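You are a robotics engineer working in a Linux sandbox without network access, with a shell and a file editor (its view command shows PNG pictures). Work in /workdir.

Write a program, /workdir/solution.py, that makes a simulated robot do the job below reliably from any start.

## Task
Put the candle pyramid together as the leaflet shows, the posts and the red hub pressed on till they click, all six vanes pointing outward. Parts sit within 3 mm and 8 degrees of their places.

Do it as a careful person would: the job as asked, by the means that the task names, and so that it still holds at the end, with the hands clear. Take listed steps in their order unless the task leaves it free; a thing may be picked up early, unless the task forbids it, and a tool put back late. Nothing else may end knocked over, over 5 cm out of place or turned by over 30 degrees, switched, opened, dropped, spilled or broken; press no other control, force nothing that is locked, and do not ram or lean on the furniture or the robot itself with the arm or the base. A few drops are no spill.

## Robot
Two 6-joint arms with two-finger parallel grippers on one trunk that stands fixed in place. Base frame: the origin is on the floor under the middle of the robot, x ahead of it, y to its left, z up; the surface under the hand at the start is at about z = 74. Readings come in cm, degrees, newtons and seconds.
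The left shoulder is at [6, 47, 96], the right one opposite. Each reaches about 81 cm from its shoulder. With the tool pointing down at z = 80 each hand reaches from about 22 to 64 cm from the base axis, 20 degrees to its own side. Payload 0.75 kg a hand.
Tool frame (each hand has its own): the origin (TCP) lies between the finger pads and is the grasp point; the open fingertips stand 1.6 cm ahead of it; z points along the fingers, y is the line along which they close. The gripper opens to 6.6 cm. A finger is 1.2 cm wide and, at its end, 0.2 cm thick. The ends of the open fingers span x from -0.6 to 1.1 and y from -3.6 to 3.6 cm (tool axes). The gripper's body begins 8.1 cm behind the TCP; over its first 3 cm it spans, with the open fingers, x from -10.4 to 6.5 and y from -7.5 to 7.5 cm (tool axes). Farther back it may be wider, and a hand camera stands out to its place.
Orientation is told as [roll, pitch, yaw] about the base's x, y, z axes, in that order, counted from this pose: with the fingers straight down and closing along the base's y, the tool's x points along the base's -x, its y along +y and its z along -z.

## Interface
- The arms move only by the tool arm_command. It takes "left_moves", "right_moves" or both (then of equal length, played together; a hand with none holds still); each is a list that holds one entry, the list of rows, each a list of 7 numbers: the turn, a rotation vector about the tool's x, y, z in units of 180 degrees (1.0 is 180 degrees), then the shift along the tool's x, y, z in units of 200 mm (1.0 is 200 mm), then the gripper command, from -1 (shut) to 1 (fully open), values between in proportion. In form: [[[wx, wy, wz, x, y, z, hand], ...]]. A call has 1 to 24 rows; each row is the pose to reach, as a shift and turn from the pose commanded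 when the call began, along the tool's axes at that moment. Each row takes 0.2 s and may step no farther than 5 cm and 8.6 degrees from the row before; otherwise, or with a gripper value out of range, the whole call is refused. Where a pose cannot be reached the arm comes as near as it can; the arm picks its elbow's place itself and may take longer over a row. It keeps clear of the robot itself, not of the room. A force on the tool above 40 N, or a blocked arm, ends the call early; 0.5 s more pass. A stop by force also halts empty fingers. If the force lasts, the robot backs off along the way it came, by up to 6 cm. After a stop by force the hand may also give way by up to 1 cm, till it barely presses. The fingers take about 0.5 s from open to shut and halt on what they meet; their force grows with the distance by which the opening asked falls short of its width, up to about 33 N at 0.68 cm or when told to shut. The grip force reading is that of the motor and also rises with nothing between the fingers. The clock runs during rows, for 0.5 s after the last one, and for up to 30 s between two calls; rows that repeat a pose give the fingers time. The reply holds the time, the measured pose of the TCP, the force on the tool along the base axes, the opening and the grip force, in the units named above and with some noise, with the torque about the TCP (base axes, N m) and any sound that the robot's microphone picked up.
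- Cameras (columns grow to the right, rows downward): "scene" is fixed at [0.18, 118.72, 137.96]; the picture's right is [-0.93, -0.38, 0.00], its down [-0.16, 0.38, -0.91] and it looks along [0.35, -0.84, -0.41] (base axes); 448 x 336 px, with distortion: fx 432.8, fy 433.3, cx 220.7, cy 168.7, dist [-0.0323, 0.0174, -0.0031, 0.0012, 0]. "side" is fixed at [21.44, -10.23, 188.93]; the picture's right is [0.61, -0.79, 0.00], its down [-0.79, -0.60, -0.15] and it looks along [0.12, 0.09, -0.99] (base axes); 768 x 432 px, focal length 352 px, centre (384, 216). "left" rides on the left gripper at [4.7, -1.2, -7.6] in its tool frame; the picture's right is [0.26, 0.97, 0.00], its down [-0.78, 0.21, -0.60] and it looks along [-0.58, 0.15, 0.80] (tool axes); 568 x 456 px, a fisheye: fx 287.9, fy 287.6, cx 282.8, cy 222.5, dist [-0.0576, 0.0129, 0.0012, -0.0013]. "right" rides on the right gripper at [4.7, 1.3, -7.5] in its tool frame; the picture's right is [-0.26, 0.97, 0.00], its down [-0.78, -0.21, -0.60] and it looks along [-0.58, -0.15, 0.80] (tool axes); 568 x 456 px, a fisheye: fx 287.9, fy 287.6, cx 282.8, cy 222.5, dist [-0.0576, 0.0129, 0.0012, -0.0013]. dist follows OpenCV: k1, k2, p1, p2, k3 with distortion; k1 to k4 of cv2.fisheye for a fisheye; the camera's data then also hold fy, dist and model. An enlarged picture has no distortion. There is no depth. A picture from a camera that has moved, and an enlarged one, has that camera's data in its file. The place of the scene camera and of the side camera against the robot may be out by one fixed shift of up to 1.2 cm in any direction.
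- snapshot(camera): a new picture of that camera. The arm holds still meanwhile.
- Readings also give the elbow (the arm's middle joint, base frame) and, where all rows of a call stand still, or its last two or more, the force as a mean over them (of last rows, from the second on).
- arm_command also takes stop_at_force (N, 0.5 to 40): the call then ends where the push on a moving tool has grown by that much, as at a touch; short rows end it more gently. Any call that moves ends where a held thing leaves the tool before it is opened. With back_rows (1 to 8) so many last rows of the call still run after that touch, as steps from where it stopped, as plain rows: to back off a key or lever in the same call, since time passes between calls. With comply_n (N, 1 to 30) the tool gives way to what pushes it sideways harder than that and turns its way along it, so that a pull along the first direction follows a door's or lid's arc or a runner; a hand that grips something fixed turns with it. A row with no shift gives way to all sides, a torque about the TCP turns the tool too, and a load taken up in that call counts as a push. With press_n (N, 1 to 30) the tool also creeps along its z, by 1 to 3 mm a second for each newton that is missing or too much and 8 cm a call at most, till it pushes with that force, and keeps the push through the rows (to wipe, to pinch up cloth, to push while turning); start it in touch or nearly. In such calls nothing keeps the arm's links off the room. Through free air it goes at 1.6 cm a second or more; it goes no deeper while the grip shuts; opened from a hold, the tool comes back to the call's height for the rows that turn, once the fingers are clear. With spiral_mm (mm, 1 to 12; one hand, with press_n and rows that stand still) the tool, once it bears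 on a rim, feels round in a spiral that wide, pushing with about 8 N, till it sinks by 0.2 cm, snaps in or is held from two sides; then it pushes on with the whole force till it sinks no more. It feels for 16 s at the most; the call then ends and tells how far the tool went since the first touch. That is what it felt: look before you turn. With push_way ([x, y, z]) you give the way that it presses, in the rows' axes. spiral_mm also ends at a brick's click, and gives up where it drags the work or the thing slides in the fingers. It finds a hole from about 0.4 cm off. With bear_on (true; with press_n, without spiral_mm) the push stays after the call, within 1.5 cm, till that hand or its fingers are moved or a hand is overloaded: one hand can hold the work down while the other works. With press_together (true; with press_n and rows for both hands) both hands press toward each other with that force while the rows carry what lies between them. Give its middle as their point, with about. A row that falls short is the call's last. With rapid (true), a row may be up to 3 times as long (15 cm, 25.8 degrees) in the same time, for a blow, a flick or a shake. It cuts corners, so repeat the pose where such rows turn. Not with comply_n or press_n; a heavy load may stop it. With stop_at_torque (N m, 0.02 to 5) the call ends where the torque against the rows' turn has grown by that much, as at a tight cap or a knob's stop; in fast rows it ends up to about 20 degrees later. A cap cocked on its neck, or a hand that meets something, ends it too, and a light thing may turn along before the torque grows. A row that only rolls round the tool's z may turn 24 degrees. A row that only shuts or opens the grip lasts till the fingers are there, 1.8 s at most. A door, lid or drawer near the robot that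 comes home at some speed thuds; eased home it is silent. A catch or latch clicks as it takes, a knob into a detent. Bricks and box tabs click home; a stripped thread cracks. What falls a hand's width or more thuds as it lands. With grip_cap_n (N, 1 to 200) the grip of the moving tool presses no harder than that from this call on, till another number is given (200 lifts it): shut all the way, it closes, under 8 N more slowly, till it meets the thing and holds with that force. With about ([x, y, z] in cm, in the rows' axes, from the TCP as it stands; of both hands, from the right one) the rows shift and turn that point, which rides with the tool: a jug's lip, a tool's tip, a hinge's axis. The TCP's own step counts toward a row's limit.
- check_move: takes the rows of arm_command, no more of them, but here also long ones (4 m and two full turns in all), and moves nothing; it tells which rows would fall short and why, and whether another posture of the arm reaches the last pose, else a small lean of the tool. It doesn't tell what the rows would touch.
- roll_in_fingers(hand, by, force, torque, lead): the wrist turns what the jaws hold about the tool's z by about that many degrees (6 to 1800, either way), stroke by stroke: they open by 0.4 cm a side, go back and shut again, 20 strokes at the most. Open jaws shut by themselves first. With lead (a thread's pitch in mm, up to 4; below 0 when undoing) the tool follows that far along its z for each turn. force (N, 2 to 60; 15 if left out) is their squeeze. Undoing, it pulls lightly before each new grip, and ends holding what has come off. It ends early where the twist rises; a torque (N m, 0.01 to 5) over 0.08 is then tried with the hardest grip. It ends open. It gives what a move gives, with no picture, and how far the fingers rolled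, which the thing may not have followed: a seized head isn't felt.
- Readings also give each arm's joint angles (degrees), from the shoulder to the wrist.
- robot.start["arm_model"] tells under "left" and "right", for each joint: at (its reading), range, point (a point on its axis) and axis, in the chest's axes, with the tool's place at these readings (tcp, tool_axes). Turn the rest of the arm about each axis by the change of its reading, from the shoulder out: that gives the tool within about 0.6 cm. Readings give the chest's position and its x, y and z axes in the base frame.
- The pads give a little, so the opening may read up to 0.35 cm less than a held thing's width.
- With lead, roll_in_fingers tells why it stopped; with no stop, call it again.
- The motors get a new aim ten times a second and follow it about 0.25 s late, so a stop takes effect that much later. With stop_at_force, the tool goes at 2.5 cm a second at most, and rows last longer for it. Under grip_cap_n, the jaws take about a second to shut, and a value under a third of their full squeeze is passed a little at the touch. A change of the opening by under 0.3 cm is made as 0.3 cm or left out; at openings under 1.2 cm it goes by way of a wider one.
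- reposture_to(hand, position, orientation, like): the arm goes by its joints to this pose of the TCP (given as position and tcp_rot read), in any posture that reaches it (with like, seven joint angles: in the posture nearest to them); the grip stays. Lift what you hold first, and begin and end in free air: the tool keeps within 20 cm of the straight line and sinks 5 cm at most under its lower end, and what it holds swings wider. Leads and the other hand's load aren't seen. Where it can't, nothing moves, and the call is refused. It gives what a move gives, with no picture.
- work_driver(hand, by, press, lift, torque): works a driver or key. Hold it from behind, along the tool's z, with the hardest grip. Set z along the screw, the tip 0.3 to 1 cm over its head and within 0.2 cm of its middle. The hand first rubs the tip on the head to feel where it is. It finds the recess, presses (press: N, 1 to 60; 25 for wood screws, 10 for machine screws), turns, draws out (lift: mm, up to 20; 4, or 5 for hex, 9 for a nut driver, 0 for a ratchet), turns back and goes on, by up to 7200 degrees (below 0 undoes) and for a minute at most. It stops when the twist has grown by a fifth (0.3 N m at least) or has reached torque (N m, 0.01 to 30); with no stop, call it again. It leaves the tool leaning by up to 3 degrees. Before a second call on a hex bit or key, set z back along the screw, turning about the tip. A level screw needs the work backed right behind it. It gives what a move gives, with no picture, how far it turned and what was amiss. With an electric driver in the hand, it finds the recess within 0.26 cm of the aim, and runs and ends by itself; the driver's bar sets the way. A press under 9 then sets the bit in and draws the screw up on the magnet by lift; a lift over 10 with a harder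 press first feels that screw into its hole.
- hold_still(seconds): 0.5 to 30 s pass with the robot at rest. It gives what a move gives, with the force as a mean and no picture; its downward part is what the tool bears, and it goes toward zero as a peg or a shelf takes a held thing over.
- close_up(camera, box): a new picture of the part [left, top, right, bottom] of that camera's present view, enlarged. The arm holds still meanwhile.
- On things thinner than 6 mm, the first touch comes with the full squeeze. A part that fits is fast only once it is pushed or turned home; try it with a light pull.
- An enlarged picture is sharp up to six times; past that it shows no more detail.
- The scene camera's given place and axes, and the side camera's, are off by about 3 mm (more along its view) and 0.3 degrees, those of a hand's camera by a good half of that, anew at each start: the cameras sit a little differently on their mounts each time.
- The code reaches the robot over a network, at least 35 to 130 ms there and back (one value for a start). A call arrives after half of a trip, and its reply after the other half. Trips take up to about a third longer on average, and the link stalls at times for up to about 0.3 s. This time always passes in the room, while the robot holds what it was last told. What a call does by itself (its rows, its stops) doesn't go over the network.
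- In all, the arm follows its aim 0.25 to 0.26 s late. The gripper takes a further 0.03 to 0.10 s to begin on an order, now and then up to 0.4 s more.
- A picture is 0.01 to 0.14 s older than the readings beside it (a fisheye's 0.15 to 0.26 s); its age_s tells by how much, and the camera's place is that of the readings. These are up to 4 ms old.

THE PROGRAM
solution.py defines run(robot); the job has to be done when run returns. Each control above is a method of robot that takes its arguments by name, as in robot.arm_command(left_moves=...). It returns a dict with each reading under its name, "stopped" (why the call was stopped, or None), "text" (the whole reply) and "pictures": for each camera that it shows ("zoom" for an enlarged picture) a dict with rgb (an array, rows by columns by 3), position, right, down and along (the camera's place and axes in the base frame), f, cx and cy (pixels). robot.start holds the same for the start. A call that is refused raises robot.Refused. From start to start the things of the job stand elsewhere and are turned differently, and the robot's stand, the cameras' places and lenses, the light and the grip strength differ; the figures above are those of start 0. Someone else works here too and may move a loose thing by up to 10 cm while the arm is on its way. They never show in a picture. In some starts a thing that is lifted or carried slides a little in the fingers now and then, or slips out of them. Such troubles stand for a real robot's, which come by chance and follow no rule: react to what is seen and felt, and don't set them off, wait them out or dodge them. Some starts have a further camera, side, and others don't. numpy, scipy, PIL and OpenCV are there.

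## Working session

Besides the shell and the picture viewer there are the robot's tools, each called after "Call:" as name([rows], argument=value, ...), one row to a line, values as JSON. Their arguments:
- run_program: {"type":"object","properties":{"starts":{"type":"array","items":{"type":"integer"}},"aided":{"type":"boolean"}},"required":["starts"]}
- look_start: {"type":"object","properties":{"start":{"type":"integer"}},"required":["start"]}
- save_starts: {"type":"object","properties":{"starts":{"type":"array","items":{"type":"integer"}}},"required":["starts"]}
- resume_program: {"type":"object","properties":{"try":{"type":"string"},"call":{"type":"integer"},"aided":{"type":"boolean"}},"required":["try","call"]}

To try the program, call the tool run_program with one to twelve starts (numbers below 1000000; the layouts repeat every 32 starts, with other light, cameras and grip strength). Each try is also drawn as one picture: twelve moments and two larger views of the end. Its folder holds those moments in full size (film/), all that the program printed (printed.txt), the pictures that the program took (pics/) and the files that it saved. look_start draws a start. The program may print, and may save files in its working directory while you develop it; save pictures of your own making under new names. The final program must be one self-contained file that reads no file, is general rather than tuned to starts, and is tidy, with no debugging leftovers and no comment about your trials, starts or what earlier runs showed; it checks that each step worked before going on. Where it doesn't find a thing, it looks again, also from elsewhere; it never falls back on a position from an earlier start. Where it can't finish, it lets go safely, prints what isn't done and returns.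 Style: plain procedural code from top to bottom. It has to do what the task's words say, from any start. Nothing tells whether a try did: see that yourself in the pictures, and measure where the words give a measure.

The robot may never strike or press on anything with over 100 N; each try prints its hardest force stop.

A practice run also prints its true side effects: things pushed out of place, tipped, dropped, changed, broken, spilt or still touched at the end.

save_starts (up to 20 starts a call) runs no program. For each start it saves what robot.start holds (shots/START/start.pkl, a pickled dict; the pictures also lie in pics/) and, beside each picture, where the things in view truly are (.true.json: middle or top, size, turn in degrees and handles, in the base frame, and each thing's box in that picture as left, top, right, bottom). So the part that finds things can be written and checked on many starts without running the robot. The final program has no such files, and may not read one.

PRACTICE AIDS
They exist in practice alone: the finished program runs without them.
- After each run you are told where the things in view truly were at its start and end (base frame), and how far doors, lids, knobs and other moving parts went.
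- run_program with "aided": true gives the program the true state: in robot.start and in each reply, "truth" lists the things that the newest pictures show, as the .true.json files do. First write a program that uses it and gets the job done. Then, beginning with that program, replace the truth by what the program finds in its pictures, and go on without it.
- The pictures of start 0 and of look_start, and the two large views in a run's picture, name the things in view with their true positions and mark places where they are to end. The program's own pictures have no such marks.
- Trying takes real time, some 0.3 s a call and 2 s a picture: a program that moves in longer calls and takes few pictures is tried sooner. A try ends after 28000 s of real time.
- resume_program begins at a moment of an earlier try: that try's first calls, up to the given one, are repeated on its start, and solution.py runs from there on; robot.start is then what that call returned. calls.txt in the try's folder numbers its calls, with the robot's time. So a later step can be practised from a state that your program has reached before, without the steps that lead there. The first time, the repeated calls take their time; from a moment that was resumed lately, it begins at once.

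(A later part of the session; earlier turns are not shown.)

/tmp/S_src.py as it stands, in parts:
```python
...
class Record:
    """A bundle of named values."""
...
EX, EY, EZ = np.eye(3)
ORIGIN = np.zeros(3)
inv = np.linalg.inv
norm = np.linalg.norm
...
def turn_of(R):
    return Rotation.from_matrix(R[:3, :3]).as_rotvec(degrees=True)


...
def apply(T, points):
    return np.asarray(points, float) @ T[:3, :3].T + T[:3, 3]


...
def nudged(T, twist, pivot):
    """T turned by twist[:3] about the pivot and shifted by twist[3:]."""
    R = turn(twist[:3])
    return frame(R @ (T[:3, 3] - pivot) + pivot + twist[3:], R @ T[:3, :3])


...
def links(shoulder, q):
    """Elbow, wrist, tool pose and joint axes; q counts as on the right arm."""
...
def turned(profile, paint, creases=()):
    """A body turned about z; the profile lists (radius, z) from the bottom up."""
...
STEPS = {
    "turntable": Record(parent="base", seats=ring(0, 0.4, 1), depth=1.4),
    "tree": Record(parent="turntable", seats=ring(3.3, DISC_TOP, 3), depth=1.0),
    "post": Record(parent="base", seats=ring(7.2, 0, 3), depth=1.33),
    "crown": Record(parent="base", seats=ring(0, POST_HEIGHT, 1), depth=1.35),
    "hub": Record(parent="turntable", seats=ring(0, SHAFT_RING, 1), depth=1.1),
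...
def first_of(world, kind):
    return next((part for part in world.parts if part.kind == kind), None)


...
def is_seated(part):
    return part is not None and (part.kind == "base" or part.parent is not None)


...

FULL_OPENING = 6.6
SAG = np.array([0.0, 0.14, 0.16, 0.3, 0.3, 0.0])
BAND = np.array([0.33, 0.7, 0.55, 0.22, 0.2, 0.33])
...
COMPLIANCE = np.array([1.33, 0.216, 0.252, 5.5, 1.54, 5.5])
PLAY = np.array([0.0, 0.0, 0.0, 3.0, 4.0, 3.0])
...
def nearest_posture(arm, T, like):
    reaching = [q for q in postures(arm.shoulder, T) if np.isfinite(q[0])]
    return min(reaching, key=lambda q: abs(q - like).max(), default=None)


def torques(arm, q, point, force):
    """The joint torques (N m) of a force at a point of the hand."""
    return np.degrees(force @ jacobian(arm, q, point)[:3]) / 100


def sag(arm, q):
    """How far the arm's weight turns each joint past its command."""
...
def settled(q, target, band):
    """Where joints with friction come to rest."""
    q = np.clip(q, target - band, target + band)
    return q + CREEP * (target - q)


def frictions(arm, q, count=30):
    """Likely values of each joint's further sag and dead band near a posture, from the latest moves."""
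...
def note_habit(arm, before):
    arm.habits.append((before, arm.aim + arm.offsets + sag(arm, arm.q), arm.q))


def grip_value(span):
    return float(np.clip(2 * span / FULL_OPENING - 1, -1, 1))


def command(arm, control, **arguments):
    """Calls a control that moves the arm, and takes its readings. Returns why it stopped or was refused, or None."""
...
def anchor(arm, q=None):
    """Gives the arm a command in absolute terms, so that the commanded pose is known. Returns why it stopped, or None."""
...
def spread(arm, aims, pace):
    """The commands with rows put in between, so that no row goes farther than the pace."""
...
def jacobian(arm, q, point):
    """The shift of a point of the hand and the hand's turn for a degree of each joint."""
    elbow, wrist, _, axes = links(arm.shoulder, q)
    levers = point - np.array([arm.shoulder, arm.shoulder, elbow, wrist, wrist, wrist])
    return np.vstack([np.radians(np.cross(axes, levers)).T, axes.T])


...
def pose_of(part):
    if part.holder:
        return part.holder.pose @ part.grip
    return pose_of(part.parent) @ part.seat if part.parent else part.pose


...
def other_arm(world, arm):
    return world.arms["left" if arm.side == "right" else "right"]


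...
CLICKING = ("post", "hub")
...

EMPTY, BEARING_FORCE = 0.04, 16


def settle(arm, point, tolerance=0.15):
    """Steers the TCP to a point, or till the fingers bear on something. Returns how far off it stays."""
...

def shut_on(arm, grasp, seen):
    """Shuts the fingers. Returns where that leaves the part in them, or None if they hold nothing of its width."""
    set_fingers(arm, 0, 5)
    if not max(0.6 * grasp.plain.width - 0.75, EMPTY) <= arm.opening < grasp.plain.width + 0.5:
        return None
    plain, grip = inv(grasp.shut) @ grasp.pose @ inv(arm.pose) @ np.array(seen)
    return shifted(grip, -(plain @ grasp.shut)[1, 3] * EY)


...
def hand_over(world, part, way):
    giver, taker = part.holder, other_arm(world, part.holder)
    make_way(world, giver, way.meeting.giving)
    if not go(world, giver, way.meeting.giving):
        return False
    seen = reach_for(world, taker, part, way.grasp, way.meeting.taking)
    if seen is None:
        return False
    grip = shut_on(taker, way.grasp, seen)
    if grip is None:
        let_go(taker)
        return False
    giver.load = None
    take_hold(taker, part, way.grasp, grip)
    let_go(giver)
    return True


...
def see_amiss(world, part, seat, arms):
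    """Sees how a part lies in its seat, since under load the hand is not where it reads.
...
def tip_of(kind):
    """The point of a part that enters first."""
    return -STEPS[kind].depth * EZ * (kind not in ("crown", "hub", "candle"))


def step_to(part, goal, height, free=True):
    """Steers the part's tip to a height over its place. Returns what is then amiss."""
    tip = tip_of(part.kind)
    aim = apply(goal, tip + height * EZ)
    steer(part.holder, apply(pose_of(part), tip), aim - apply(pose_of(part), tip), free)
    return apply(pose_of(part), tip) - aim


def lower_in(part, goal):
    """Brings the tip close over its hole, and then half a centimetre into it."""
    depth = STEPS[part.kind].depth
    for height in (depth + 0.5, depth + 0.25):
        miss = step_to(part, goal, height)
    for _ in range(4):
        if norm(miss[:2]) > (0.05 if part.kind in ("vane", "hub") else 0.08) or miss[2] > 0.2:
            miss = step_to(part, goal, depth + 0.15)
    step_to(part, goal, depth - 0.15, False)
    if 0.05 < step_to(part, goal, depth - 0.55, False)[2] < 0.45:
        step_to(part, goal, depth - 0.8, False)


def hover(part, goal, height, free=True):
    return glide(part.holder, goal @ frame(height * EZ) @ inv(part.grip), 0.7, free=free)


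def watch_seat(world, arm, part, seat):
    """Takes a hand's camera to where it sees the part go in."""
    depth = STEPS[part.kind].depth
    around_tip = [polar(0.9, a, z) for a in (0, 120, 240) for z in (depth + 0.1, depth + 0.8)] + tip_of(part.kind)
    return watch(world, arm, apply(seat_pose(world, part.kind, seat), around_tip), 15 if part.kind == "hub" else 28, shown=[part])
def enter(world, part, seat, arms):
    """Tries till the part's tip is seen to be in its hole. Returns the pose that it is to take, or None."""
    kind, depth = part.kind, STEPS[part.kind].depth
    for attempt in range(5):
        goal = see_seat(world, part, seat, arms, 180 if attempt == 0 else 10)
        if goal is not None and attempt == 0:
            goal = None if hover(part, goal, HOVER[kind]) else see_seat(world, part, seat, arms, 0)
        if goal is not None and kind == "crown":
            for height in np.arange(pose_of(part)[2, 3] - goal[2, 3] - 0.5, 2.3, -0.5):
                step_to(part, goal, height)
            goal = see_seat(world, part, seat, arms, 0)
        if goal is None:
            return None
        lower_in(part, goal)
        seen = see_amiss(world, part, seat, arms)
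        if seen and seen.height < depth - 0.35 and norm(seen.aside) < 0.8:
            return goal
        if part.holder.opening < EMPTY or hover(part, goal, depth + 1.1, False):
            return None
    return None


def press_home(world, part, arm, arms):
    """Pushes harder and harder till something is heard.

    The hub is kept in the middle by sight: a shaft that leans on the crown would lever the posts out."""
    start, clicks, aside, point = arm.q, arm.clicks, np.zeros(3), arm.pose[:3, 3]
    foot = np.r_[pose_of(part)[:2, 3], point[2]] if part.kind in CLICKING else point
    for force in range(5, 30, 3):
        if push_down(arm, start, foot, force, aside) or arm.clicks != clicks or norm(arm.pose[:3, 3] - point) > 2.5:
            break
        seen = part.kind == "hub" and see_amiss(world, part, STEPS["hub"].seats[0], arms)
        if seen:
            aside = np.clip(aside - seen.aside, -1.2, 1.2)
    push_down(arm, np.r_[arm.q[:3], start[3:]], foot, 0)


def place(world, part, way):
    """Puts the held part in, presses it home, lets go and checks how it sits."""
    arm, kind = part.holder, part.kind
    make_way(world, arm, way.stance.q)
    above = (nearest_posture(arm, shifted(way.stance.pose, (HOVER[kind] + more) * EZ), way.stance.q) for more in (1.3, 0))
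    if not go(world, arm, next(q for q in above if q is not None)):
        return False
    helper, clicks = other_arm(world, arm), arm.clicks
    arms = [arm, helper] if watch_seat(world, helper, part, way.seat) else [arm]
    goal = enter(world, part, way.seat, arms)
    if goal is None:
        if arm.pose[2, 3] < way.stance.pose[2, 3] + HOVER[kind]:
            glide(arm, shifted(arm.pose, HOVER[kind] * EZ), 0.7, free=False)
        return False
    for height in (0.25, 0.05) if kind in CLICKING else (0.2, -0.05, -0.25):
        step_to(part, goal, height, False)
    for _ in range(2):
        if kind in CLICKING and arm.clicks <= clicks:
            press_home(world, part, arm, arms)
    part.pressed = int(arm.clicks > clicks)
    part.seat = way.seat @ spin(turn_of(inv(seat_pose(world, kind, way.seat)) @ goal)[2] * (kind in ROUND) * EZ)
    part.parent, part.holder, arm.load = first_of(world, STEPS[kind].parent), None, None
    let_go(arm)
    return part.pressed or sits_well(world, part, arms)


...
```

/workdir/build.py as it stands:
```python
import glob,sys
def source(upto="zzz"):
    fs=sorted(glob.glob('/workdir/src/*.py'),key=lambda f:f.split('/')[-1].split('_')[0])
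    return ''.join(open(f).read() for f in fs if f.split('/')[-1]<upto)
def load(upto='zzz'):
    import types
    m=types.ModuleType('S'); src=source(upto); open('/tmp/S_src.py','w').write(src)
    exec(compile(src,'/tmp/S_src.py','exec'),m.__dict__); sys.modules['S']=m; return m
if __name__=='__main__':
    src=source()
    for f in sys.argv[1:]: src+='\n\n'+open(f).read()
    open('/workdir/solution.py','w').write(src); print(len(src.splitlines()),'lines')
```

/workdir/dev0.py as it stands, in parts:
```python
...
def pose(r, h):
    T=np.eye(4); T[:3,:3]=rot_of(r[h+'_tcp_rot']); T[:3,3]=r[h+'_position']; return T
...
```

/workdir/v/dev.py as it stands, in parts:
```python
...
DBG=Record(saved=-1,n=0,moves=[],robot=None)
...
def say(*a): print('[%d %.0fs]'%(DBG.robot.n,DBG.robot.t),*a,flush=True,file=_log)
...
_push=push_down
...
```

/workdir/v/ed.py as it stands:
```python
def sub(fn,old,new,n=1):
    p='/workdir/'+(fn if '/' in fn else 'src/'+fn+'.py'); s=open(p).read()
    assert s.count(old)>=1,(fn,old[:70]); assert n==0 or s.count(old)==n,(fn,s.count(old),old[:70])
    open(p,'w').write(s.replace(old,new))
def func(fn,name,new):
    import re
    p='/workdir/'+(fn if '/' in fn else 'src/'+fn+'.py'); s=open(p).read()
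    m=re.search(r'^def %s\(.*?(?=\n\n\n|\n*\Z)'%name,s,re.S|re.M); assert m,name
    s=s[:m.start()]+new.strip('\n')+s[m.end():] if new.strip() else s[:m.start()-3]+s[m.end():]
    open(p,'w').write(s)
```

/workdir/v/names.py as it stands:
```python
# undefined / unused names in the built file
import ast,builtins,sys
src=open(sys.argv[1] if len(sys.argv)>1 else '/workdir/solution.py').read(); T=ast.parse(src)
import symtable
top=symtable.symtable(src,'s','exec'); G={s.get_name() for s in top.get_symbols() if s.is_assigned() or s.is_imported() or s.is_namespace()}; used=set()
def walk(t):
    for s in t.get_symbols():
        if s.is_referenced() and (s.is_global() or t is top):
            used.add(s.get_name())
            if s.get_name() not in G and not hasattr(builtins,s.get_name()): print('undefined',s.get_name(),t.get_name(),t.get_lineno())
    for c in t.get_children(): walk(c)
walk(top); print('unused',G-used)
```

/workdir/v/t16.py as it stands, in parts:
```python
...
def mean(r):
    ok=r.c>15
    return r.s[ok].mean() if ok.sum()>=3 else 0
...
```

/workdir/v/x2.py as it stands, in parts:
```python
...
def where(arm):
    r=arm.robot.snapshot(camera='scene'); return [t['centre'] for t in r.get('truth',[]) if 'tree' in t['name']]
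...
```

```bash
cd /workdir && cat v/t21.py; for s in 3 14 33; do echo == $s; grep -n -E "pop|place hub|place crown" runs/032_start$s/log.txt | head -12; done
```

```text
import re,glob,numpy as np
np.set_printoptions(precision=1,suppress=True,linewidth=200)
for f in sorted(glob.glob('runs/03[12]_start*/log.txt')):
    L=open(f).read().split('\n')
    i=[k for k,l in enumerate(L) if '== hub' in l and 'place' in l]
    if not i: continue
    tilt=L[i[0]].split('tilt')[1].split()[0]
    out=[]; 
    for l in L[i[0]+1:]:
        if 'place hub' in l: break
        m=re.search(r'push (\d+) \[(.*?)\] read \[(.*?)\] \[(.*?)\] \[(.*?)\]',l)
        if m:
            r=np.array(m[3].split(),float); q=np.array(m[4].split(),float)
            out.append('\n   F%s r(%d,%d,%d) j4 %.1f j5 %.1f fz %s'%(m[1],*r,q[3],q[4],m[5].split()[2]))
            if m[1]=='0': break
        m=re.search(r'amiss hub .*\[(.*?)\] h (-?\d+)',l)
        if m: out.append(' seen(%d,%d,%s)'%(*np.array(m[1].split(),float),m[2]))
        if 'heard' in l: out.append(' '+l.split('heard: ')[1][:4].upper())
    if f[5:8]=='032': print(f[5:-8],'tilt',tilt,''.join(out))
== 3
158:[400 708s] place crown True open [3.48, 6.58] clicks 3 (64s)
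179:[441 770s]     arm_command STOP=None ['heard: pop']
203:[463 798s] place hub True open [6.58, 3.46] clicks 4 (167s)
332:[766 1359s]     arm_command STOP=None ['heard: pop']
== 14
147:[410 729s] place crown True open [3.47, 6.55] clicks 3 (88s)
168:[450 786s]     arm_command STOP=None ['heard: pop']
191:[472 814s] place hub True open [6.59, 3.47] clicks 3 (159s)
241:[530 914s]     arm_command STOP=None ['heard: pop']
== 33
147:[348 611s]     arm_command STOP=None ['heard: pop']
150:[351 614s]     arm_command STOP=None ['heard: pop']
152:[354 618s]     arm_command STOP=None ['heard: pop']
155:[356 621s] place crown True open [3.48, 6.59] clicks 2 (78s)
165:[370 650s]     arm_command STOP=None ['heard: pop']
177:[385 676s]     arm_command STOP=None ['heard: pop']
215:[446 776s] place hub 1 open [6.59, 3.48] clicks 3 (95s)
```

```bash
cd /workdir && python3 v/t21.py | cut -c1-90 | head -130; sed -n 140,205p runs/032_start3/log.txt | cut -c1-170
```

```text
032_start0 tilt 24  seen(3,-4,40)
   F5 r(4,3,-9) j4 0.3 j5 -0.5 fz 10. seen(7,3,8)
   F8 r(-12,15,-13) j4 0.4 j5 -0.2 fz 11. seen(-4,14,10)
   F11 r(-17,14,-10) j4 0.6 j5 0.1 fz 14.1 seen(-10,15,9)
   F14 r(-12,10,-13) j4 0.6 j5 1.1 fz 15.3 seen(-6,12,8) SNAP
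   F17 r(-25,20,-25) j4 0.6 j5 1.7 fz 20.2
   F0 r(3,25,-18) j4 0.3 j5 0.4 fz -3.6
032_start10 tilt 25  seen(1,0,50)
   F5 r(-4,-9,-11) j4 -0.2 j5 -0.6 fz 8.4 seen(-3,-9,7)
   F8 r(-12,-20,-9) j4 -0.2 j5 -0.1 fz 8.8 seen(-13,-20,9)
   F11 r(-5,-9,-10) j4 -0.3 j5 1.1 fz 11.4 seen(-7,-10,6)
   F14 r(-20,-26,-12) j4 -0.5 j5 1.9 fz 14. seen(-21,-25,11) SNAP
   F17 r(-27,-39,-21) j4 -0.7 j5 2.6 fz 17.4
   F0 r(6,-12,-42) j4 -0.2 j5 -0.5 fz 2.
032_start13 tilt 14  seen(3,-1,52)
   F5 r(-11,-8,-16) j4 0.1 j5 0.0 fz 6.6 seen(-9,-3,5)
   F8 r(-12,-10,-16) j4 0.2 j5 0.6 fz 8.2 seen(-11,-6,5)
   F11 r(-19,-15,-20) j4 0.3 j5 1.6 fz 13.4 seen(-16,-14,6)
   F14 r(-24,-14,-21) j4 0.5 j5 1.9 fz 17.4 seen(-24,-15,6) SNAP
   F17 r(-33,-30,-32) j4 0.8 j5 3.1 fz 17.2
   F0 r(-19,-2,-18) j4 0.5 j5 0.8 fz -1.4
032_start14 tilt 25  seen(2,-11,45)
   F5 r(-14,-9,-15) j4 -0.3 j5 0.3 fz 7.9 seen(-12,-23,9)
   F8 r(-20,-15,-17) j4 -0.4 j5 0.6 fz 8.2 seen(-19,-27,10)
   F11 r(-12,-4,-20) j4 -0.4 j5 1.6 fz 11.2 seen(-13,-16,7)
   F14 r(-21,-18,-21) j4 -0.7 j5 3.1 fz 15.6 seen(-21,-32,9) SNAP
   F17 r(-35,-30,-34) j4 -0.8 j5 5.1 fz 16.4 POP'
   F0 r(14,-43,-6) j4 -0.6 j5 0.9 fz -2.8
032_start15 tilt 24  seen(-1,-5,33)
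   F5 r(-3,-3,-15) j4 0.3 j5 -0.1 fz 9.8 seen(-4,-10,5)
   F8 r(-5,-8,-16) j4 0.1 j5 0.1 fz 11.6 seen(-7,-15,6)
   F11 r(-6,-6,-17) j4 0.3 j5 0.9 fz 13.6 seen(-8,-14,5) SNAP
   F14 r(-13,-14,-29) j4 0.2 j5 1.4 fz 17.2
   F0 r(-11,-5,-20) j4 0.1 j5 0.2 fz -0.9
032_start3 tilt 24  seen(5,-9,51)
   F5 r(-16,-18,-34) j4 -0.1 j5 0.2 fz 4.8 seen(-6,-25,9)
   F8 r(-14,-16,-36) j4 -0.1 j5 0.9 fz 9.5 seen(-5,-25,8)
   F11 r(-15,-16,-37) j4 -0.2 j5 1.7 fz 12.4 seen(-7,-24,7)
   F14 r(-32,-24,-40) j4 -0.1 j5 2.4 fz 15.3 seen(-27,-30,5) SNAP
   F17 r(-35,-23,-48) j4 -0.1 j5 3.4 fz 17.6 POP'
   F0 r(-4,-19,-43) j4 -0.3 j5 0.6 fz -0.1
032_start33 tilt 24  seen(-3,-3,38)
   F5 r(-10,-19,-26) j4 -0.0 j5 0.6 fz 5.9 seen(-13,-28,4)
   F8 r(-9,-20,-27) j4 0.1 j5 1.4 fz 8.8 seen(-13,-30,4)
   F11 r(-9,-14,-28) j4 0.2 j5 2.3 fz 13. seen(-15,-25,1)
   F14 r(-22,-24,-31) j4 0.4 j5 3.7 fz 15.7 seen(-29,-32,3) SNAP
   F17 r(-27,-32,-42) j4 0.4 j5 5.3 fz 18.7
   F0 r(-5,-19,-50) j4 -0.2 j5 0.9 fz -0.
032_start38 tilt 15  seen(-2,-3,51)
   F5 r(-4,-9,-8) j4 -0.1 j5 0.1 fz 8.9 seen(-3,-3,7)
   F8 r(-8,-13,-10) j4 -0.1 j5 0.3 fz 11.4 seen(-7,-8,8)
   F11 r(-15,-19,-12) j4 0.0 j5 0.6 fz 13.3 seen(-15,-16,9)
   F14 r(-19,-21,-13) j4 0.0 j5 0.9 fz 15.6 seen(-19,-19,9) SNAP
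   F17 r(-14,-15,-23) j4 0.1 j5 1.6 fz 17.5
   F0 r(-7,-5,-7) j4 0.1 j5 0.3 fz -0.8
032_start7 tilt 14  seen(4,-6,104) seen(-2,-2,46)
   F5 r(-3,-9,-7) j4 -0.1 j5 -0.1 fz 9.1 seen(4,-3,7)
   F8 r(-8,-18,-8) j4 -0.1 j5 0.2 fz 13.2 seen(-2,-12,8)
   F11 r(-11,-25,-8) j4 -0.1 j5 0.6 fz 13. seen(-6,-19,10)
   F14 r(-11,-17,-10) j4 -0.2 j5 0.9 fz 18.7 seen(-5,-14,7) SNAP
   F17 r(-22,-29,-22) j4 -0.5 j5 1.2 fz 20.1
   F0 r(6,-2,-5) j4 -0.4 j5 0.0 fz 2.9
032_start8 tilt 0  seen(-6,2,53)
   F5 r(-10,-10,-13) j4 0.0 j5 0.4 fz 4.9 seen(-13,-3,10)
   F8 r(-5,-6,-17) j4 0.1 j5 0.4 fz 5.5 seen(-9,2,7)
   F11 r(-3,-5,-18) j4 0.0 j5 0.3 fz 10. seen(-7,2,7)
   F14 r(3,-2,-18) j4 -0.1 j5 0.2 fz 14.7 seen(-1,1,5)
   F17 r(5,-1,-19) j4 -0.1 j5 0.2 fz 17.5 seen(0,3,4) SNAP
   F20 r(7,-7,-28) j4 -0.1 j5 -0.1 fz 18.5
   F0 r(3,-5,3) j4 -0.1 j5 0.5 fz -1.9
032_start9 tilt 25  seen(2,-4,22)
   F5 r(-5,-4,-3) j4 0.0 j5 -0.0 fz 13. seen(6,-2,8)
   F8 r(-9,-7,-4) j4 0.0 j5 0.1 fz 13.8 seen(0,-7,10)
   F11 r(-13,-10,-3) j4 0.1 j5 0.4 fz 16.6 seen(-3,-10,11) SNAP
   F14 r(-25,-25,-20) j4 0.0 j5 0.8 fz 18.7
   F0 r(1,-10,-9) j4 -0.1 j5 0.1 fz 1.6
[349 636s]     push 8 [0. 0.] read [ -8.  26. -11.] [ 0.  -0.1  0.1  0.4  0.8 -0. ] [-0.8  0.7 12.7]
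[350 638s]     arm_command STOP=None ['heard: snap']
[350 638s]     push 11 [0. 0.] read [-32.  36. -37.] [-0.1  0.1 -0.1  1.   1.7 -0.1] [-1.3  1.  15. ]
[351 641s]     push 0 [0. 0.] read [ -3.  30. -19.] [0.1 0.  0.1 0.3 0.7 0. ] [-5.8  6.7 -1.8]
[353 646s] place post 1 open [2.73, 6.58] clicks 3 (65s)
[353 646s] next_way == crown cost 2.0 pick by 0 left tilt 49 w2.4/2.4 at [58. 25.] (0s)
[358 653s]   d70 fit crown l 0.75 n328 turn [-0.  -0.8 -0. ] shift [ 0.07 -0.07  0.04] 0.2s
[360 655s]   d71 fit crown l 0.67 n543 turn [0. 0. 0.] shift [-0.02  0.02  0.  ] 0.1s
[364 660s]   settle [ -3.  -5. -37.] [-8.  4.  9.] -> [-27.   3. -34.] [-4.  1. 14.]
[366 664s] pick crown True open [2.08, 6.58] clicks 3 (25s)
[367 664s]   d72 fit crown l 0.63 n124 turn [ 0.3 -0.5 -1.8] shift [ 0.12 -0.08  0.06] 0.2s
[367 664s] next_way == crown cost 0.7 place by 0 tilt 51 (0s)
[377 682s]   d74 seat crown 2 0.65/450 [ 62.  10. 722.] [-0.4  0.4  1.5]
[380 684s]   d76 seat crown 2 0.63/430 [-44. -16. 563.] [ 0.5  0.5 -0.3]
[388 692s]   d78 seat crown 2 0.65/401 [ -2.  -2. 261.] [-0.2 -0.6 -0.6]
[394 699s]   d79 amiss crown 0.64/374 0.84/394 [-3.  4.] h 57 lean 0.9
[400 708s]   d80 amiss crown 0.70/416 0.82/441 [0. 1.] h 0 lean 0.2
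[400 708s] sits_well crown True (3s)
[400 708s] place crown True open [3.48, 6.58] clicks 3 (64s)
[400 708s] next_way == hub cost 1.4 pick by 0 right tilt 24 w2.2/2.2 at [ 42. -32.] (0s)
[402 714s]   d81 fit hub r 0.82 n322 turn [-0.  -0.  -0.1] shift [-0.05  0.04 -0.03] 0.1s
[404 716s]   d82 fit hub r 0.69 n547 turn [ 0.2  0.1 -0. ] shift [ 0.02 -0.03  0.01] 0.1s
[408 721s]   settle [ -8. -26. -21.] [-5. -2.  4.] -> [-14. -25. -20.] [4. 5. 6.]
[410 725s] pick hub True open [3.48, 2.05] clicks 3 (21s)
[411 725s]   d83 fit hub r 0.78 n208 turn [-0.4 -0.7 -2.9] shift [ 0.13 -0.12  0.04] 0.1s
[411 725s] next_way == hub cost 0.8 place by 0 tilt 24 (0s)
[416 740s]   d85 seat hub 2 0.74/473 [-15.  26. 328.] [-0.3  0.2  0. ]
[419 742s]   d87 seat hub 2 0.74/466 [ -2. -23. 165.] [-0.4  0.7  0. ]
[429 754s]   d88 amiss hub 0.73/433 0.76/282 [ 5. -9.] h 51 lean 0.3
[432 759s]     push 5 [0. 0.] read [-16. -18. -34.] [-0.  -0.   0.5 -0.1  0.2 -0. ] [-4.1 -3.4  4.8]
[433 759s]   d89 amiss hub 0.72/414 0.77/281 [ -6. -25.] h 9 lean 0.2
[434 761s]     push 8 [ 6. 25.] read [-14. -16. -36.] [ 0.   0.3 -0.2 -0.1  0.9 -0. ] [-2.  -2.3  9.5]
[435 761s]   d90 amiss hub 0.72/408 0.77/279 [ -5. -25.] h 8 lean 0.1
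[436 763s]     push 11 [12. 50.] read [-15. -16. -37.] [ 0.   0.7 -0.9 -0.2  1.7  0. ] [-3.5 -3.8 12.4]
[437 763s]   d91 amiss hub 0.72/414 0.78/279 [ -7. -24.] h 7 lean 0.1
[438 765s]     push 14 [19. 73.] read [-32. -24. -40.] [ 0.1  0.7 -1.1 -0.1  2.4  0. ] [-3.1 -3.5 15.3]
[439 765s]   d92 amiss hub 0.68/411 0.77/280 [-27. -30.] h 5 lean 0.7
[440 767s]     arm_command STOP=None ['heard: snap']
[440 767s]     push 17 [ 46. 103.] read [-35. -23. -48.] [ 0.1  1.2 -2.  -0.1  3.4  0.1] [-3.5 -3.9 17.6]
[441 770s]     arm_command STOP=None ['heard: pop']
[441 770s]     push 0 [0. 0.] read [ -4. -19. -43.] [-0.   0.4 -0.1 -0.3  0.6  0. ] [ 3.1  2.3 -0.1]
[442 772s]     push 5 [0. 0.] read [-11.  -7.  -3.] [ 0.   0.  -0.1 -0.1  0.5  0.1] [-1.3 -0.9  8.3]
[443 772s]   d93 amiss hub 0.66/400 0.78/277 [28. 14.] h -4 lean 1.2
[444 774s]     push 8 [-28. -14.] read [-47. -35.  -5.] [ 0.  -0.6  0.8 -0.1  1.   0.1] [ 1.   1.6 12.2]
[445 774s]   d94 amiss hub 0.72/394 0.77/278 [ -3. -19.] h -1 lean 0.1
[446 776s]     push 11 [-25.   5.] read [-55. -45.  -8.] [-0.  -0.7  1.   0.   1.2 -0.1] [ 0.8  0.1 14.8]
[447 776s]   d95 amiss hub 0.70/392 0.77/279 [-11. -27.] h 0 lean 0.5
[448 778s]     push 14 [-14.  32.] read [-63. -48.  -8.] [ 0.  -0.4  0.4  0.   2.1 -0. ] [ 2.3  1.4 18.7]
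[449 778s]   d96 amiss hub 0.68/397 0.78/278 [-19. -29.] h 0 lean 0.7
[450 780s]     push 17 [ 5. 61.] read [-69. -44.  -6.] [ 0.1  0.1 -0.7  0.   3.3 -0.2] [-5.4 -5.4 18.2]
[451 780s]   d97 amiss hub 0.66/400 0.77/278 [-27. -24.] h 0 lean 0.8
[452 782s]     push 20 [32. 85.] read [-78. -49.  -8.] [ 0.1  0.4 -1.4 -0.1  4.2 -0.1] [-7.5 -7.2 22. ]
[453 782s]   d98 amiss hub 0.67/401 0.76/277 [-28. -31.] h 0 lean 1.0
[454 784s]     push 23 [ 60. 116.] read [-81. -51.  -9.] [ 0.2  1.  -2.7 -0.1  5.6 -0. ] [-8.4 -8.3 24.6]
[455 784s]   d99 amiss hub 0.68/405 0.76/278 [-29. -28.] h 0 lean 1.0
[456 786s]     push 26 [ 89. 120.] read [-78. -47. -10.] [ 0.2  1.3 -3.2 -0.1  5.9 -0. ] [-9.5 -8.9 27.7]
[457 786s]   d100 amiss hub 0.69/399 0.76/277 [-28. -26.] h -1 lean 1.0
[458 788s]     push 29 [118. 120.] read [-66. -36. -10.] [ 0.1  2.2 -5.  -0.   7.2 -0.1] [-10.6  -9.2  30.2]
[459 788s]   d101 amiss hub 0.71/398 0.78/275 [-18. -16.] h -3 lean 0.6
[460 794s]     push 0 [0. 0.] read [ 11. -64. -56.] [-0.4  0.3  0.2 -0.6  0.8  0. ] [-0.1 -1.4 -2.2]
[461 796s]     arm_command STOP=None ['heard: snap']
[463 798s]   d102 amiss hub 0.72/401 0.76/312 [-2. -7.] h -5 lean 0.5
[463 798s] sits_well hub True (2s)
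[463 798s] place hub True open [6.58, 3.46] clicks 4 (167s)
[463 798s] next_way == vane cost 1.8 pick by 0 right tilt 16 w1.2/1.2 at [ 57. -44.] (0s)
[465 803s]   d103 fit vane r 0.82 n163 turn [0.6 1.7 0.3] shift [ 0.05 -0.07 -0.05] 0.1s
```

```bash
cd /workdir && grep -n "steer(\|set_fingers(\|push_down(\|tip_of(" src/*.py v/dev.py | cut -c1-170; grep -n -A12 "^def nudged" src/a_geom.py; sed -n 132,157p runs/032_start33/log.txt | cut -c1-150
```

```text
src/e_move.py:187:def steer(arm, point, shift, free=True, weights=(1, 1, 0.4)):
src/e_move.py:206:def push_down(arm, start, point, force, aside=ORIGIN):
src/e_move.py:231:def set_fingers(arm, span, rows):
src/k_do.py:12:            if steer(arm, arm.pose[:3, 3], point - arm.pose[:3, 3], weights=(1, 1, 1)):
src/k_do.py:44:    set_fingers(arm, 0, 5)
src/k_do.py:57:    set_fingers(arm, open_span(max(arm.opening, 0.3), 1.4), 4)
src/l_place.py:42:    mark, tip = landmark(world, part.kind), tip_of(part.kind)
src/l_place.py:55:def tip_of(kind):
src/l_place.py:62:    tip = tip_of(part.kind)
src/l_place.py:64:    steer(part.holder, apply(pose_of(part), tip), aim - apply(pose_of(part), tip), free)
src/l_place.py:88:    around_tip = [polar(0.9, a, z) for a in (0, 120, 240) for z in (depth + 0.1, depth + 0.8)] + tip_of(part.kind)
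src/l_place.py:121:        if push_down(arm, start, foot, force, aside) or arm.clicks != clicks or norm(arm.pose[:3, 3] - point) > 2.5:
src/l_place.py:126:    push_down(arm, np.r_[arm.q[:3], start[3:]], foot, 0)
src/l_place.py:222:    set_fingers(arm, 0, 5)
src/o_mend.py:119:        set_fingers(arm, 0, 5)
v/dev.py:96:        t=tip_of(part.kind); sc=' '.join('%.2f/%d'%(x.score,x.count) for x in fs)
v/dev.py:104:def push_down(arm,start,point,force,aside=ORIGIN):
62:def nudged(T, twist, pivot):
63-    """T turned by twist[:3] about the pivot and shifted by twist[3:]."""
64-    R = turn(twist[:3])
65-    return frame(R @ (T[:3, 3] - pivot) + pivot + twist[3:], R @ T[:3, :3])
66-
67-
68-def between(A, B, share):
69-    R = turn(share * turn_of(B[:3, :3] @ A[:3, :3].T)) @ A[:3, :3]
70-    return frame(A[:3, 3] + share * (B[:3, 3] - A[:3, 3]), R)
71-
72-
73-def angle(a, b):
74-    return np.degrees(np.arccos(np.clip(unit(a) @ unit(b), -1, 1)))
[312 557s]     push 8 [0. 0.] read [-10.  15.  -8.] [-0.1 -0.   0.1  0.3  0.4 -0. ] [ 1.4 -1.2 11.2]
[313 558s]     arm_command STOP=None ['heard: snap']
[313 558s]     push 11 [0. 0.] read [-19.  38. -31.] [-0.  -0.   0.5  0.4  0.5  0.1] [ 3.9 -3.5 13.4]
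[314 560s]     push 0 [0. 0.] read [12. -5.  7.] [ 0.  -0.  -0.1  0.2 -0.2 -0.1] [ 0.9 -1.2 -1.5]
[316 565s] place post 1 open [2.77, 6.59] clicks 3 (86s)
[316 565s] next_way == crown cost 1.0 pick by 0 left tilt 19 w2.4/2.4 at [55. 36.] (0s)
[318 570s]   d67 fit crown l 0.85 n319 turn [0.6 0.1 0.3] shift [ 0.03 -0.15 -0.04] 0.2s
[320 572s]   d68 fit crown l 0.84 n600 turn [0.1 0.1 0. ] shift [-0.    0.    0.01] 0.1s
[321 574s]   settle [-7.  8. -5.] [-6.  3.  2.] -> [-7.  8. -5.] [-6.  3.  2.]
[323 578s] pick crown True open [2.07, 6.59] clicks 3 (20s)
[324 578s]   d69 fit crown l 0.75 n183 turn [ 0.7 -0.   0. ] shift [ 0.02 -0.    0.01] 0.1s
[324 578s] next_way == crown cost 0.0 place by 0 tilt 19 (0s)
[332 594s]   d71 seat crown 2 0.70/463 [  1.  38. 749.] [ 0.5  0.8 -0.1]
[335 597s]   d73 seat crown 2 0.69/460 [  6.   4. 628.] [ 0.2  0.  -0. ]
[344 606s]   d75 seat crown 2 0.72/402 [  3.   2. 282.] [-0.  -0.3  0.6]
[348 611s]     arm_command STOP=None ['heard: pop']
[349 612s]     arm_command STOP=None ['heard: snap']
[350 612s]   d76 amiss crown 0.72/370 0.86/392 [-3. -4.] h 50 lean 1.0
[351 614s]     arm_command STOP=None ['heard: pop']
[352 615s]     arm_command STOP=None ['heard: snap']
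[354 618s]     arm_command STOP=None ['heard: pop']
[356 621s]   d77 amiss crown 0.73/407 0.82/439 [ 1. -4.] h 0 lean 0.1
[356 621s] sits_well crown True (2s)
[356 621s] place crown True open [3.48, 6.59] clicks 2 (78s)
[360 632s]   d78 fit crown r 0.81 n397 turn [-0.  -0.   0.1] shift [-0.04 -0.11  0.01] 0.6s
[362 634s]   d79 fit crown r 0.76 n700 turn [-0.1 -0.1  0.1] shift [-0.    0.01  0.04] 0.2s
```

```bash
cd /workdir && cat > /tmp/e.py <<'EOF'
from ed import *
func('e_move','send','''
def send(arm, aims, span=None, **options):
    """Plays commanded joint angles, one row each. Returns why it stopped, or None."""
    arm.span = arm.span if span is None else span
    while aims:
        back, rows = inv(links(arm.shoulder, arm.aim)[2]), []
        for aim in aims[:24]:
            step = back @ links(arm.shoulder, aim)[2]
            row = np.r_[turn_of(step) / 180, step[:3, 3] / 20]
            if rows and norm(row[:3] - rows[-1][:3]) * 180 > 8.5:
                break
            rows.append([*row.tolist(), grip_value(arm.span)])
        stop = command(arm, arm.robot.arm_command, **{arm.side + "_moves": [rows]}, **options)
        arm.aim, aims = None if stop else aims[len(rows) - 1], aims[len(rows):]
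        if stop:
            return stop
    return None
''')
func('e_move','steer','''
def steer(arm, points, shifts, free=True, weights=(1, 1, 0.4)):
    """Shifts points of the hand by a few millimetres, with the command that friction likeliest turns into that.

    For a single point the hand is not turned."""
    if arm.aim is None:
        anchor(arm)
    extra, band = frictions(arm, arm.q)
    commanded, before, freedom = links(arm.shoulder, arm.aim)[2], arm.q, np.repeat([1, len(points) > 1], 3)
    rates, effect = inv(jacobian(arm, arm.aim, commanded[:3, 3])), np.vstack([jacobian(arm, before, p)[:3] for p in points])
    target, wanted = arm.aim + arm.offsets + sag(arm, before) + extra, np.ravel(shifts)
    step, chance = np.linalg.lstsq(effect @ rates * freedom, wanted, rcond=1e-6)[0], np.random.default_rng(1)
    for width in (0.6, 0.35, 0.2, 0.1, 0.04):
        steps = step + np.vstack([np.zeros(6), chance.normal(0, width, (250, 6)) * freedom])
        miss = (settled(before, target + (steps @ rates.T)[:, None], band) - before) @ effect.T - wanted
        costs = ((miss * np.tile(weights, len(points))) ** 2).sum(2).mean(1) / len(points)
        step = steps[np.argmin(costs + steps ** 2 @ np.repeat([0.004, 0.0005], 3))]
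    aim = nearest_posture(arm, nudged(commanded, np.roll(step, 3), commanded[:3, 3]), arm.aim)
    stop = "out of reach" if aim is None else send(arm, [aim] * 3)
    if free and not stop:
        note_habit(arm, before)
    return stop
''')
func('e_move','push_down','''
def push_down(arm, start, point, force, play=0.0, aside=ORIGIN):
    """Pushes down at a point of the hand that rested at the posture start.

    The command takes up so much play in the joints, and is shifted aside by the joints with the least friction."""
    if arm.aim is None:
        anchor(arm)
    extra, band = (values.mean(0) for values in frictions(arm, start))
    load = torques(arm, start, point, -force * EZ)
    given = np.clip((arm.q - start) * np.sign(load), 0, play)
    aim = start - arm.offsets - sag(arm, start) - extra + COMPLIANCE * load + (band + given) * np.tanh(load / 0.3)
    aim[[0, 3, 4]] += np.linalg.pinv(jacobian(arm, start, point)[:2, [0, 3, 4]]) @ aside[:2]
    return send(arm, spread(arm, [aim], 0.5) + [aim] * 2)
''')
func('e_move','set_fingers','''
def set_fingers(arm, span, rows, force=FULL_GRIP):
    if arm.aim is None:
        anchor(arm)
    return send(arm, [arm.aim] * rows, span, grip_cap_n=force)
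''')
sub('e_move','FULL_OPENING = 6.6\n','FULL_OPENING, FULL_GRIP = 6.6, 200\n')
sub('k_do','steer(arm, arm.pose[:3, 3], point - arm.pose[:3, 3], weights','steer(arm, [arm.pose[:3, 3]], point - arm.pose[:3, 3], weights')
sub('k_do','EMPTY, BEARING_FORCE = 0.04, 16\n','''EMPTY, BEARING_FORCE = 0.04, 16
# Light round parts are carried in a light grip, so that the pads do not shoot one away if it slips.
CARRYING_GRIP = {"tree": 10, "post": 10, "candle": 10}
''')
sub('k_do','def shut_on(arm, grasp, seen):','def shut_on(arm, part, grasp, seen):')
sub('k_do','    set_fingers(arm, 0, 5)\n','    set_fingers(arm, 0, 5, CARRYING_GRIP.get(part.kind, FULL_GRIP))\n')
sub('k_do','shut_on(arm, grasp, seen)\n','shut_on(arm, part, grasp, seen)\n')
sub('k_do','shut_on(taker, way.grasp, seen)','shut_on(taker, part, way.grasp, seen)')
func('l_place','step_to','''
def step_to(part, goal, height, free=True):
    """Steers the part's tip, or the crown's three holes, to a height over its place. Returns the most that is then amiss."""
    tips = np.array([seat[:3, 3] for seat in STEPS["post"].seats] if part.kind == "crown" else [tip_of(part.kind)])
    aims = apply(goal, tips + height * EZ)
    steer(part.holder, apply(pose_of(part), tips), aims - apply(pose_of(part), tips), free)
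    miss = apply(pose_of(part), tips) - aims
    return Record(aside=norm(miss[:, :2], axis=1).max(), height=miss[:, 2].max())
''')
func('l_place','lower_in','''
def lower_in(part, goal):
    """Brings the tip close over its hole, and then half a centimetre into it.

    The crown only goes onto the points of its pins and slides down by itself: in the hand it would lever the posts out."""
    depth = STEPS[part.kind].depth
    for height in (depth + 0.5, depth + 0.25):
        miss = step_to(part, goal, height)
    for _ in range(4):
        if miss.aside > (0.05 if part.kind in ("vane", "hub") else 0.08) or miss.height > 0.2:
            miss = step_to(part, goal, depth + 0.15)
    step_to(part, goal, depth - 0.15, False)
    if part.kind != "crown" and 0.05 < step_to(part, goal, depth - 0.55, False).height < 0.45:
        step_to(part, goal, depth - 0.8, False)


def has_entered(kind, seen):
    if kind == "crown":
        return norm(seen.aside) < 0.16 and seen.lean < 1.6
    return norm(seen.aside) < 0.8 and seen.height < STEPS[kind].depth - 0.35
''')
sub('l_place','if seen and seen.height < depth - 0.35 and norm(seen.aside) < 0.8:','if seen and has_entered(kind, seen):')
func('l_place','press_home','''
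def press_home(world, part, arm, arms):
    """Pushes harder and harder till something is heard.

    The hub is kept in the middle by sight: a shaft that leans on the crown would lever the posts out."""
    start, clicks, aside, point = arm.q, arm.clicks, np.zeros(3), arm.pose[:3, 3]
    foot, play = np.r_[pose_of(part)[:2, 3], point[2]] if part.kind in CLICKING else point, PLAY * (part.kind == "post")
    for force in range(5, 30, 3):
        if push_down(arm, start, foot, force, play, aside) or arm.clicks != clicks or norm(arm.pose[:3, 3] - point) > 2.5:
            break
        seen = part.kind == "hub" and see_amiss(world, part, STEPS["hub"].seats[0], arms)
        if seen:
            aside = np.clip(aside - seen.aside, -1.0, 1.0)
    push_down(arm, np.where(play, start, arm.q), foot, 0)
''')
sub('l_place','''    helper, clicks = other_arm(world, arm), arm.clicks
''','''    if kind == "post":
        set_fingers(arm, 0, 2)
    helper, clicks = other_arm(world, arm), arm.clicks
''')
sub('l_place','''    for height in (0.25, 0.05) if kind in CLICKING else (0.2, -0.05, -0.25):
''','''    for height in (0.25, 0.05) if kind in CLICKING else () if kind == "crown" else (0.2, -0.05, -0.25):
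''')
sub('l_place','''    set_fingers(arm, 0, 5)
    path = arc_path''','''    set_fingers(arm, 0, 8, 5 if part.kind == "hub" else FULL_GRIP)
    path = arc_path''')
sub('v/dev.py','''def push_down(arm,start,point,force,aside=ORIGIN):
    r=_push(arm,start,point,force,aside);''','''def push_down(arm,start,point,force,play=0.0,aside=ORIGIN):
    r=_push(arm,start,point,force,play,aside);''')
open('/workdir/v/dev.py','a').write('''
_step_to=step_to
def step_to(part,goal,height,free=True):
    r=_step_to(part,goal,height,free)
    if part.kind=='crown' and height<2: say('    step',round(height,2),round(r.aside,2),round(r.height,2),turn_of(pose_of(part)@inv(goal)).round(1))
    return r
_set_fingers=set_fingers
def set_fingers(arm,span,rows,force=FULL_GRIP):
    r=_set_fingers(arm,span,rows,force)
    if span==0: say('    shut',force,arm.opening,arm.reply[arm.side+'_grasp_force'])
    return r
''')
EOF
./py /tmp/e.py && cat > v/x1.py <<'EOF'
DBG.stop=lambda world: is_seated(first_of(world,'hub'))
EOF
python3 build.py v/dev.py v/x1.py && python3 v/names.py
```

```text
2636 lines
undefined patch restore 2550
unused {'run', 'on_level', 'MEETING_SPOTS'}
```

Call:
resume_program(try="032_start33", call=324)

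```text
start 33: the program ran to its end; ended at 753 s after 114 calls; force stops 0; side effects: none; picture: runs/038_start33/film.png
truly, at the start (base frame, cm): pyramid base middle [47.0, -2.3, 75.9], turned 0.0 degrees; turntable middle [60.9, 17.5, 83.3], turned -35.0 degrees; fir tree middle [30.1, 23.6, 77.4], turned -164.0 degrees; candle middle [33.5, -31.3, 77.7], turned -90.0 degrees; fir tree middle [31.2, 14.4, 77.4], turned -115.0 degrees; candle middle [33.5, -36.8, 77.7], turned -90.0 degrees; fir tree middle [26.2, 14.7, 77.4], turned 63.0 degrees; candle middle [33.5, -42.3, 77.7], turned -90.0 degrees; three-armed crown middle [54.7, 37.3, 75.3], turned 126.0 degrees; vane middle [31.3, 6.0, 75.1], turned 99.0 degrees; vane middle [52.0, -23.2, 76.3], turned -90.0 degrees; vane middle [64.6, -22.5, 75.1], turned -105.0 degrees; vane middle [43.0, -35.7, 75.5], turned 36.0 degrees; vane middle [77.4, -31.5, 75.1], turned -6.0 degrees; vane middle [44.0, -19.9, 75.5], turned 80.0 degrees; post middle [36.0, 36.7, 82.4], turned -90.0 degrees
truly, at the end (base frame, cm): pyramid base middle [47.0, -2.2, 75.9], turned 1.0 degrees; turntable middle [47.0, -2.2, 85.2], turned 65.0 degrees; fir tree middle [48.5, 0.7, 80.8], turned 17.0 degrees; candle middle [33.5, -31.3, 77.7], turned -90.0 degrees; fir tree middle [48.9, -4.9, 80.8], turned -109.0 degrees; candle middle [33.5, -36.8, 77.7], turned -90.0 degrees; fir tree middle [43.8, -2.5, 80.8], turned -97.0 degrees; candle middle [33.5, -42.3, 77.7], turned -90.0 degrees; three-armed crown middle [48.7, -2.2, 91.2], turned 0.0 degrees; vane middle [31.3, 6.0, 75.1], turned 99.0 degrees; vane middle [52.0, -23.2, 76.3], turned -90.0 degrees; vane middle [64.6, -22.5, 75.1], turned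 -105.0 degrees; vane middle [43.0, -35.7, 75.5], turned 36.0 degrees; vane middle [77.4, -31.5, 75.1], turned -6.0 degrees; vane middle [44.0, -19.9, 75.5], turned 80.0 degrees; post middle [54.3, -2.2, 83.3], turned -101.0 degrees
restored /workdir/runs/032_start33/ck_323_578.1.pkl 0.65 579.2
stopped by request at 9 parts
```

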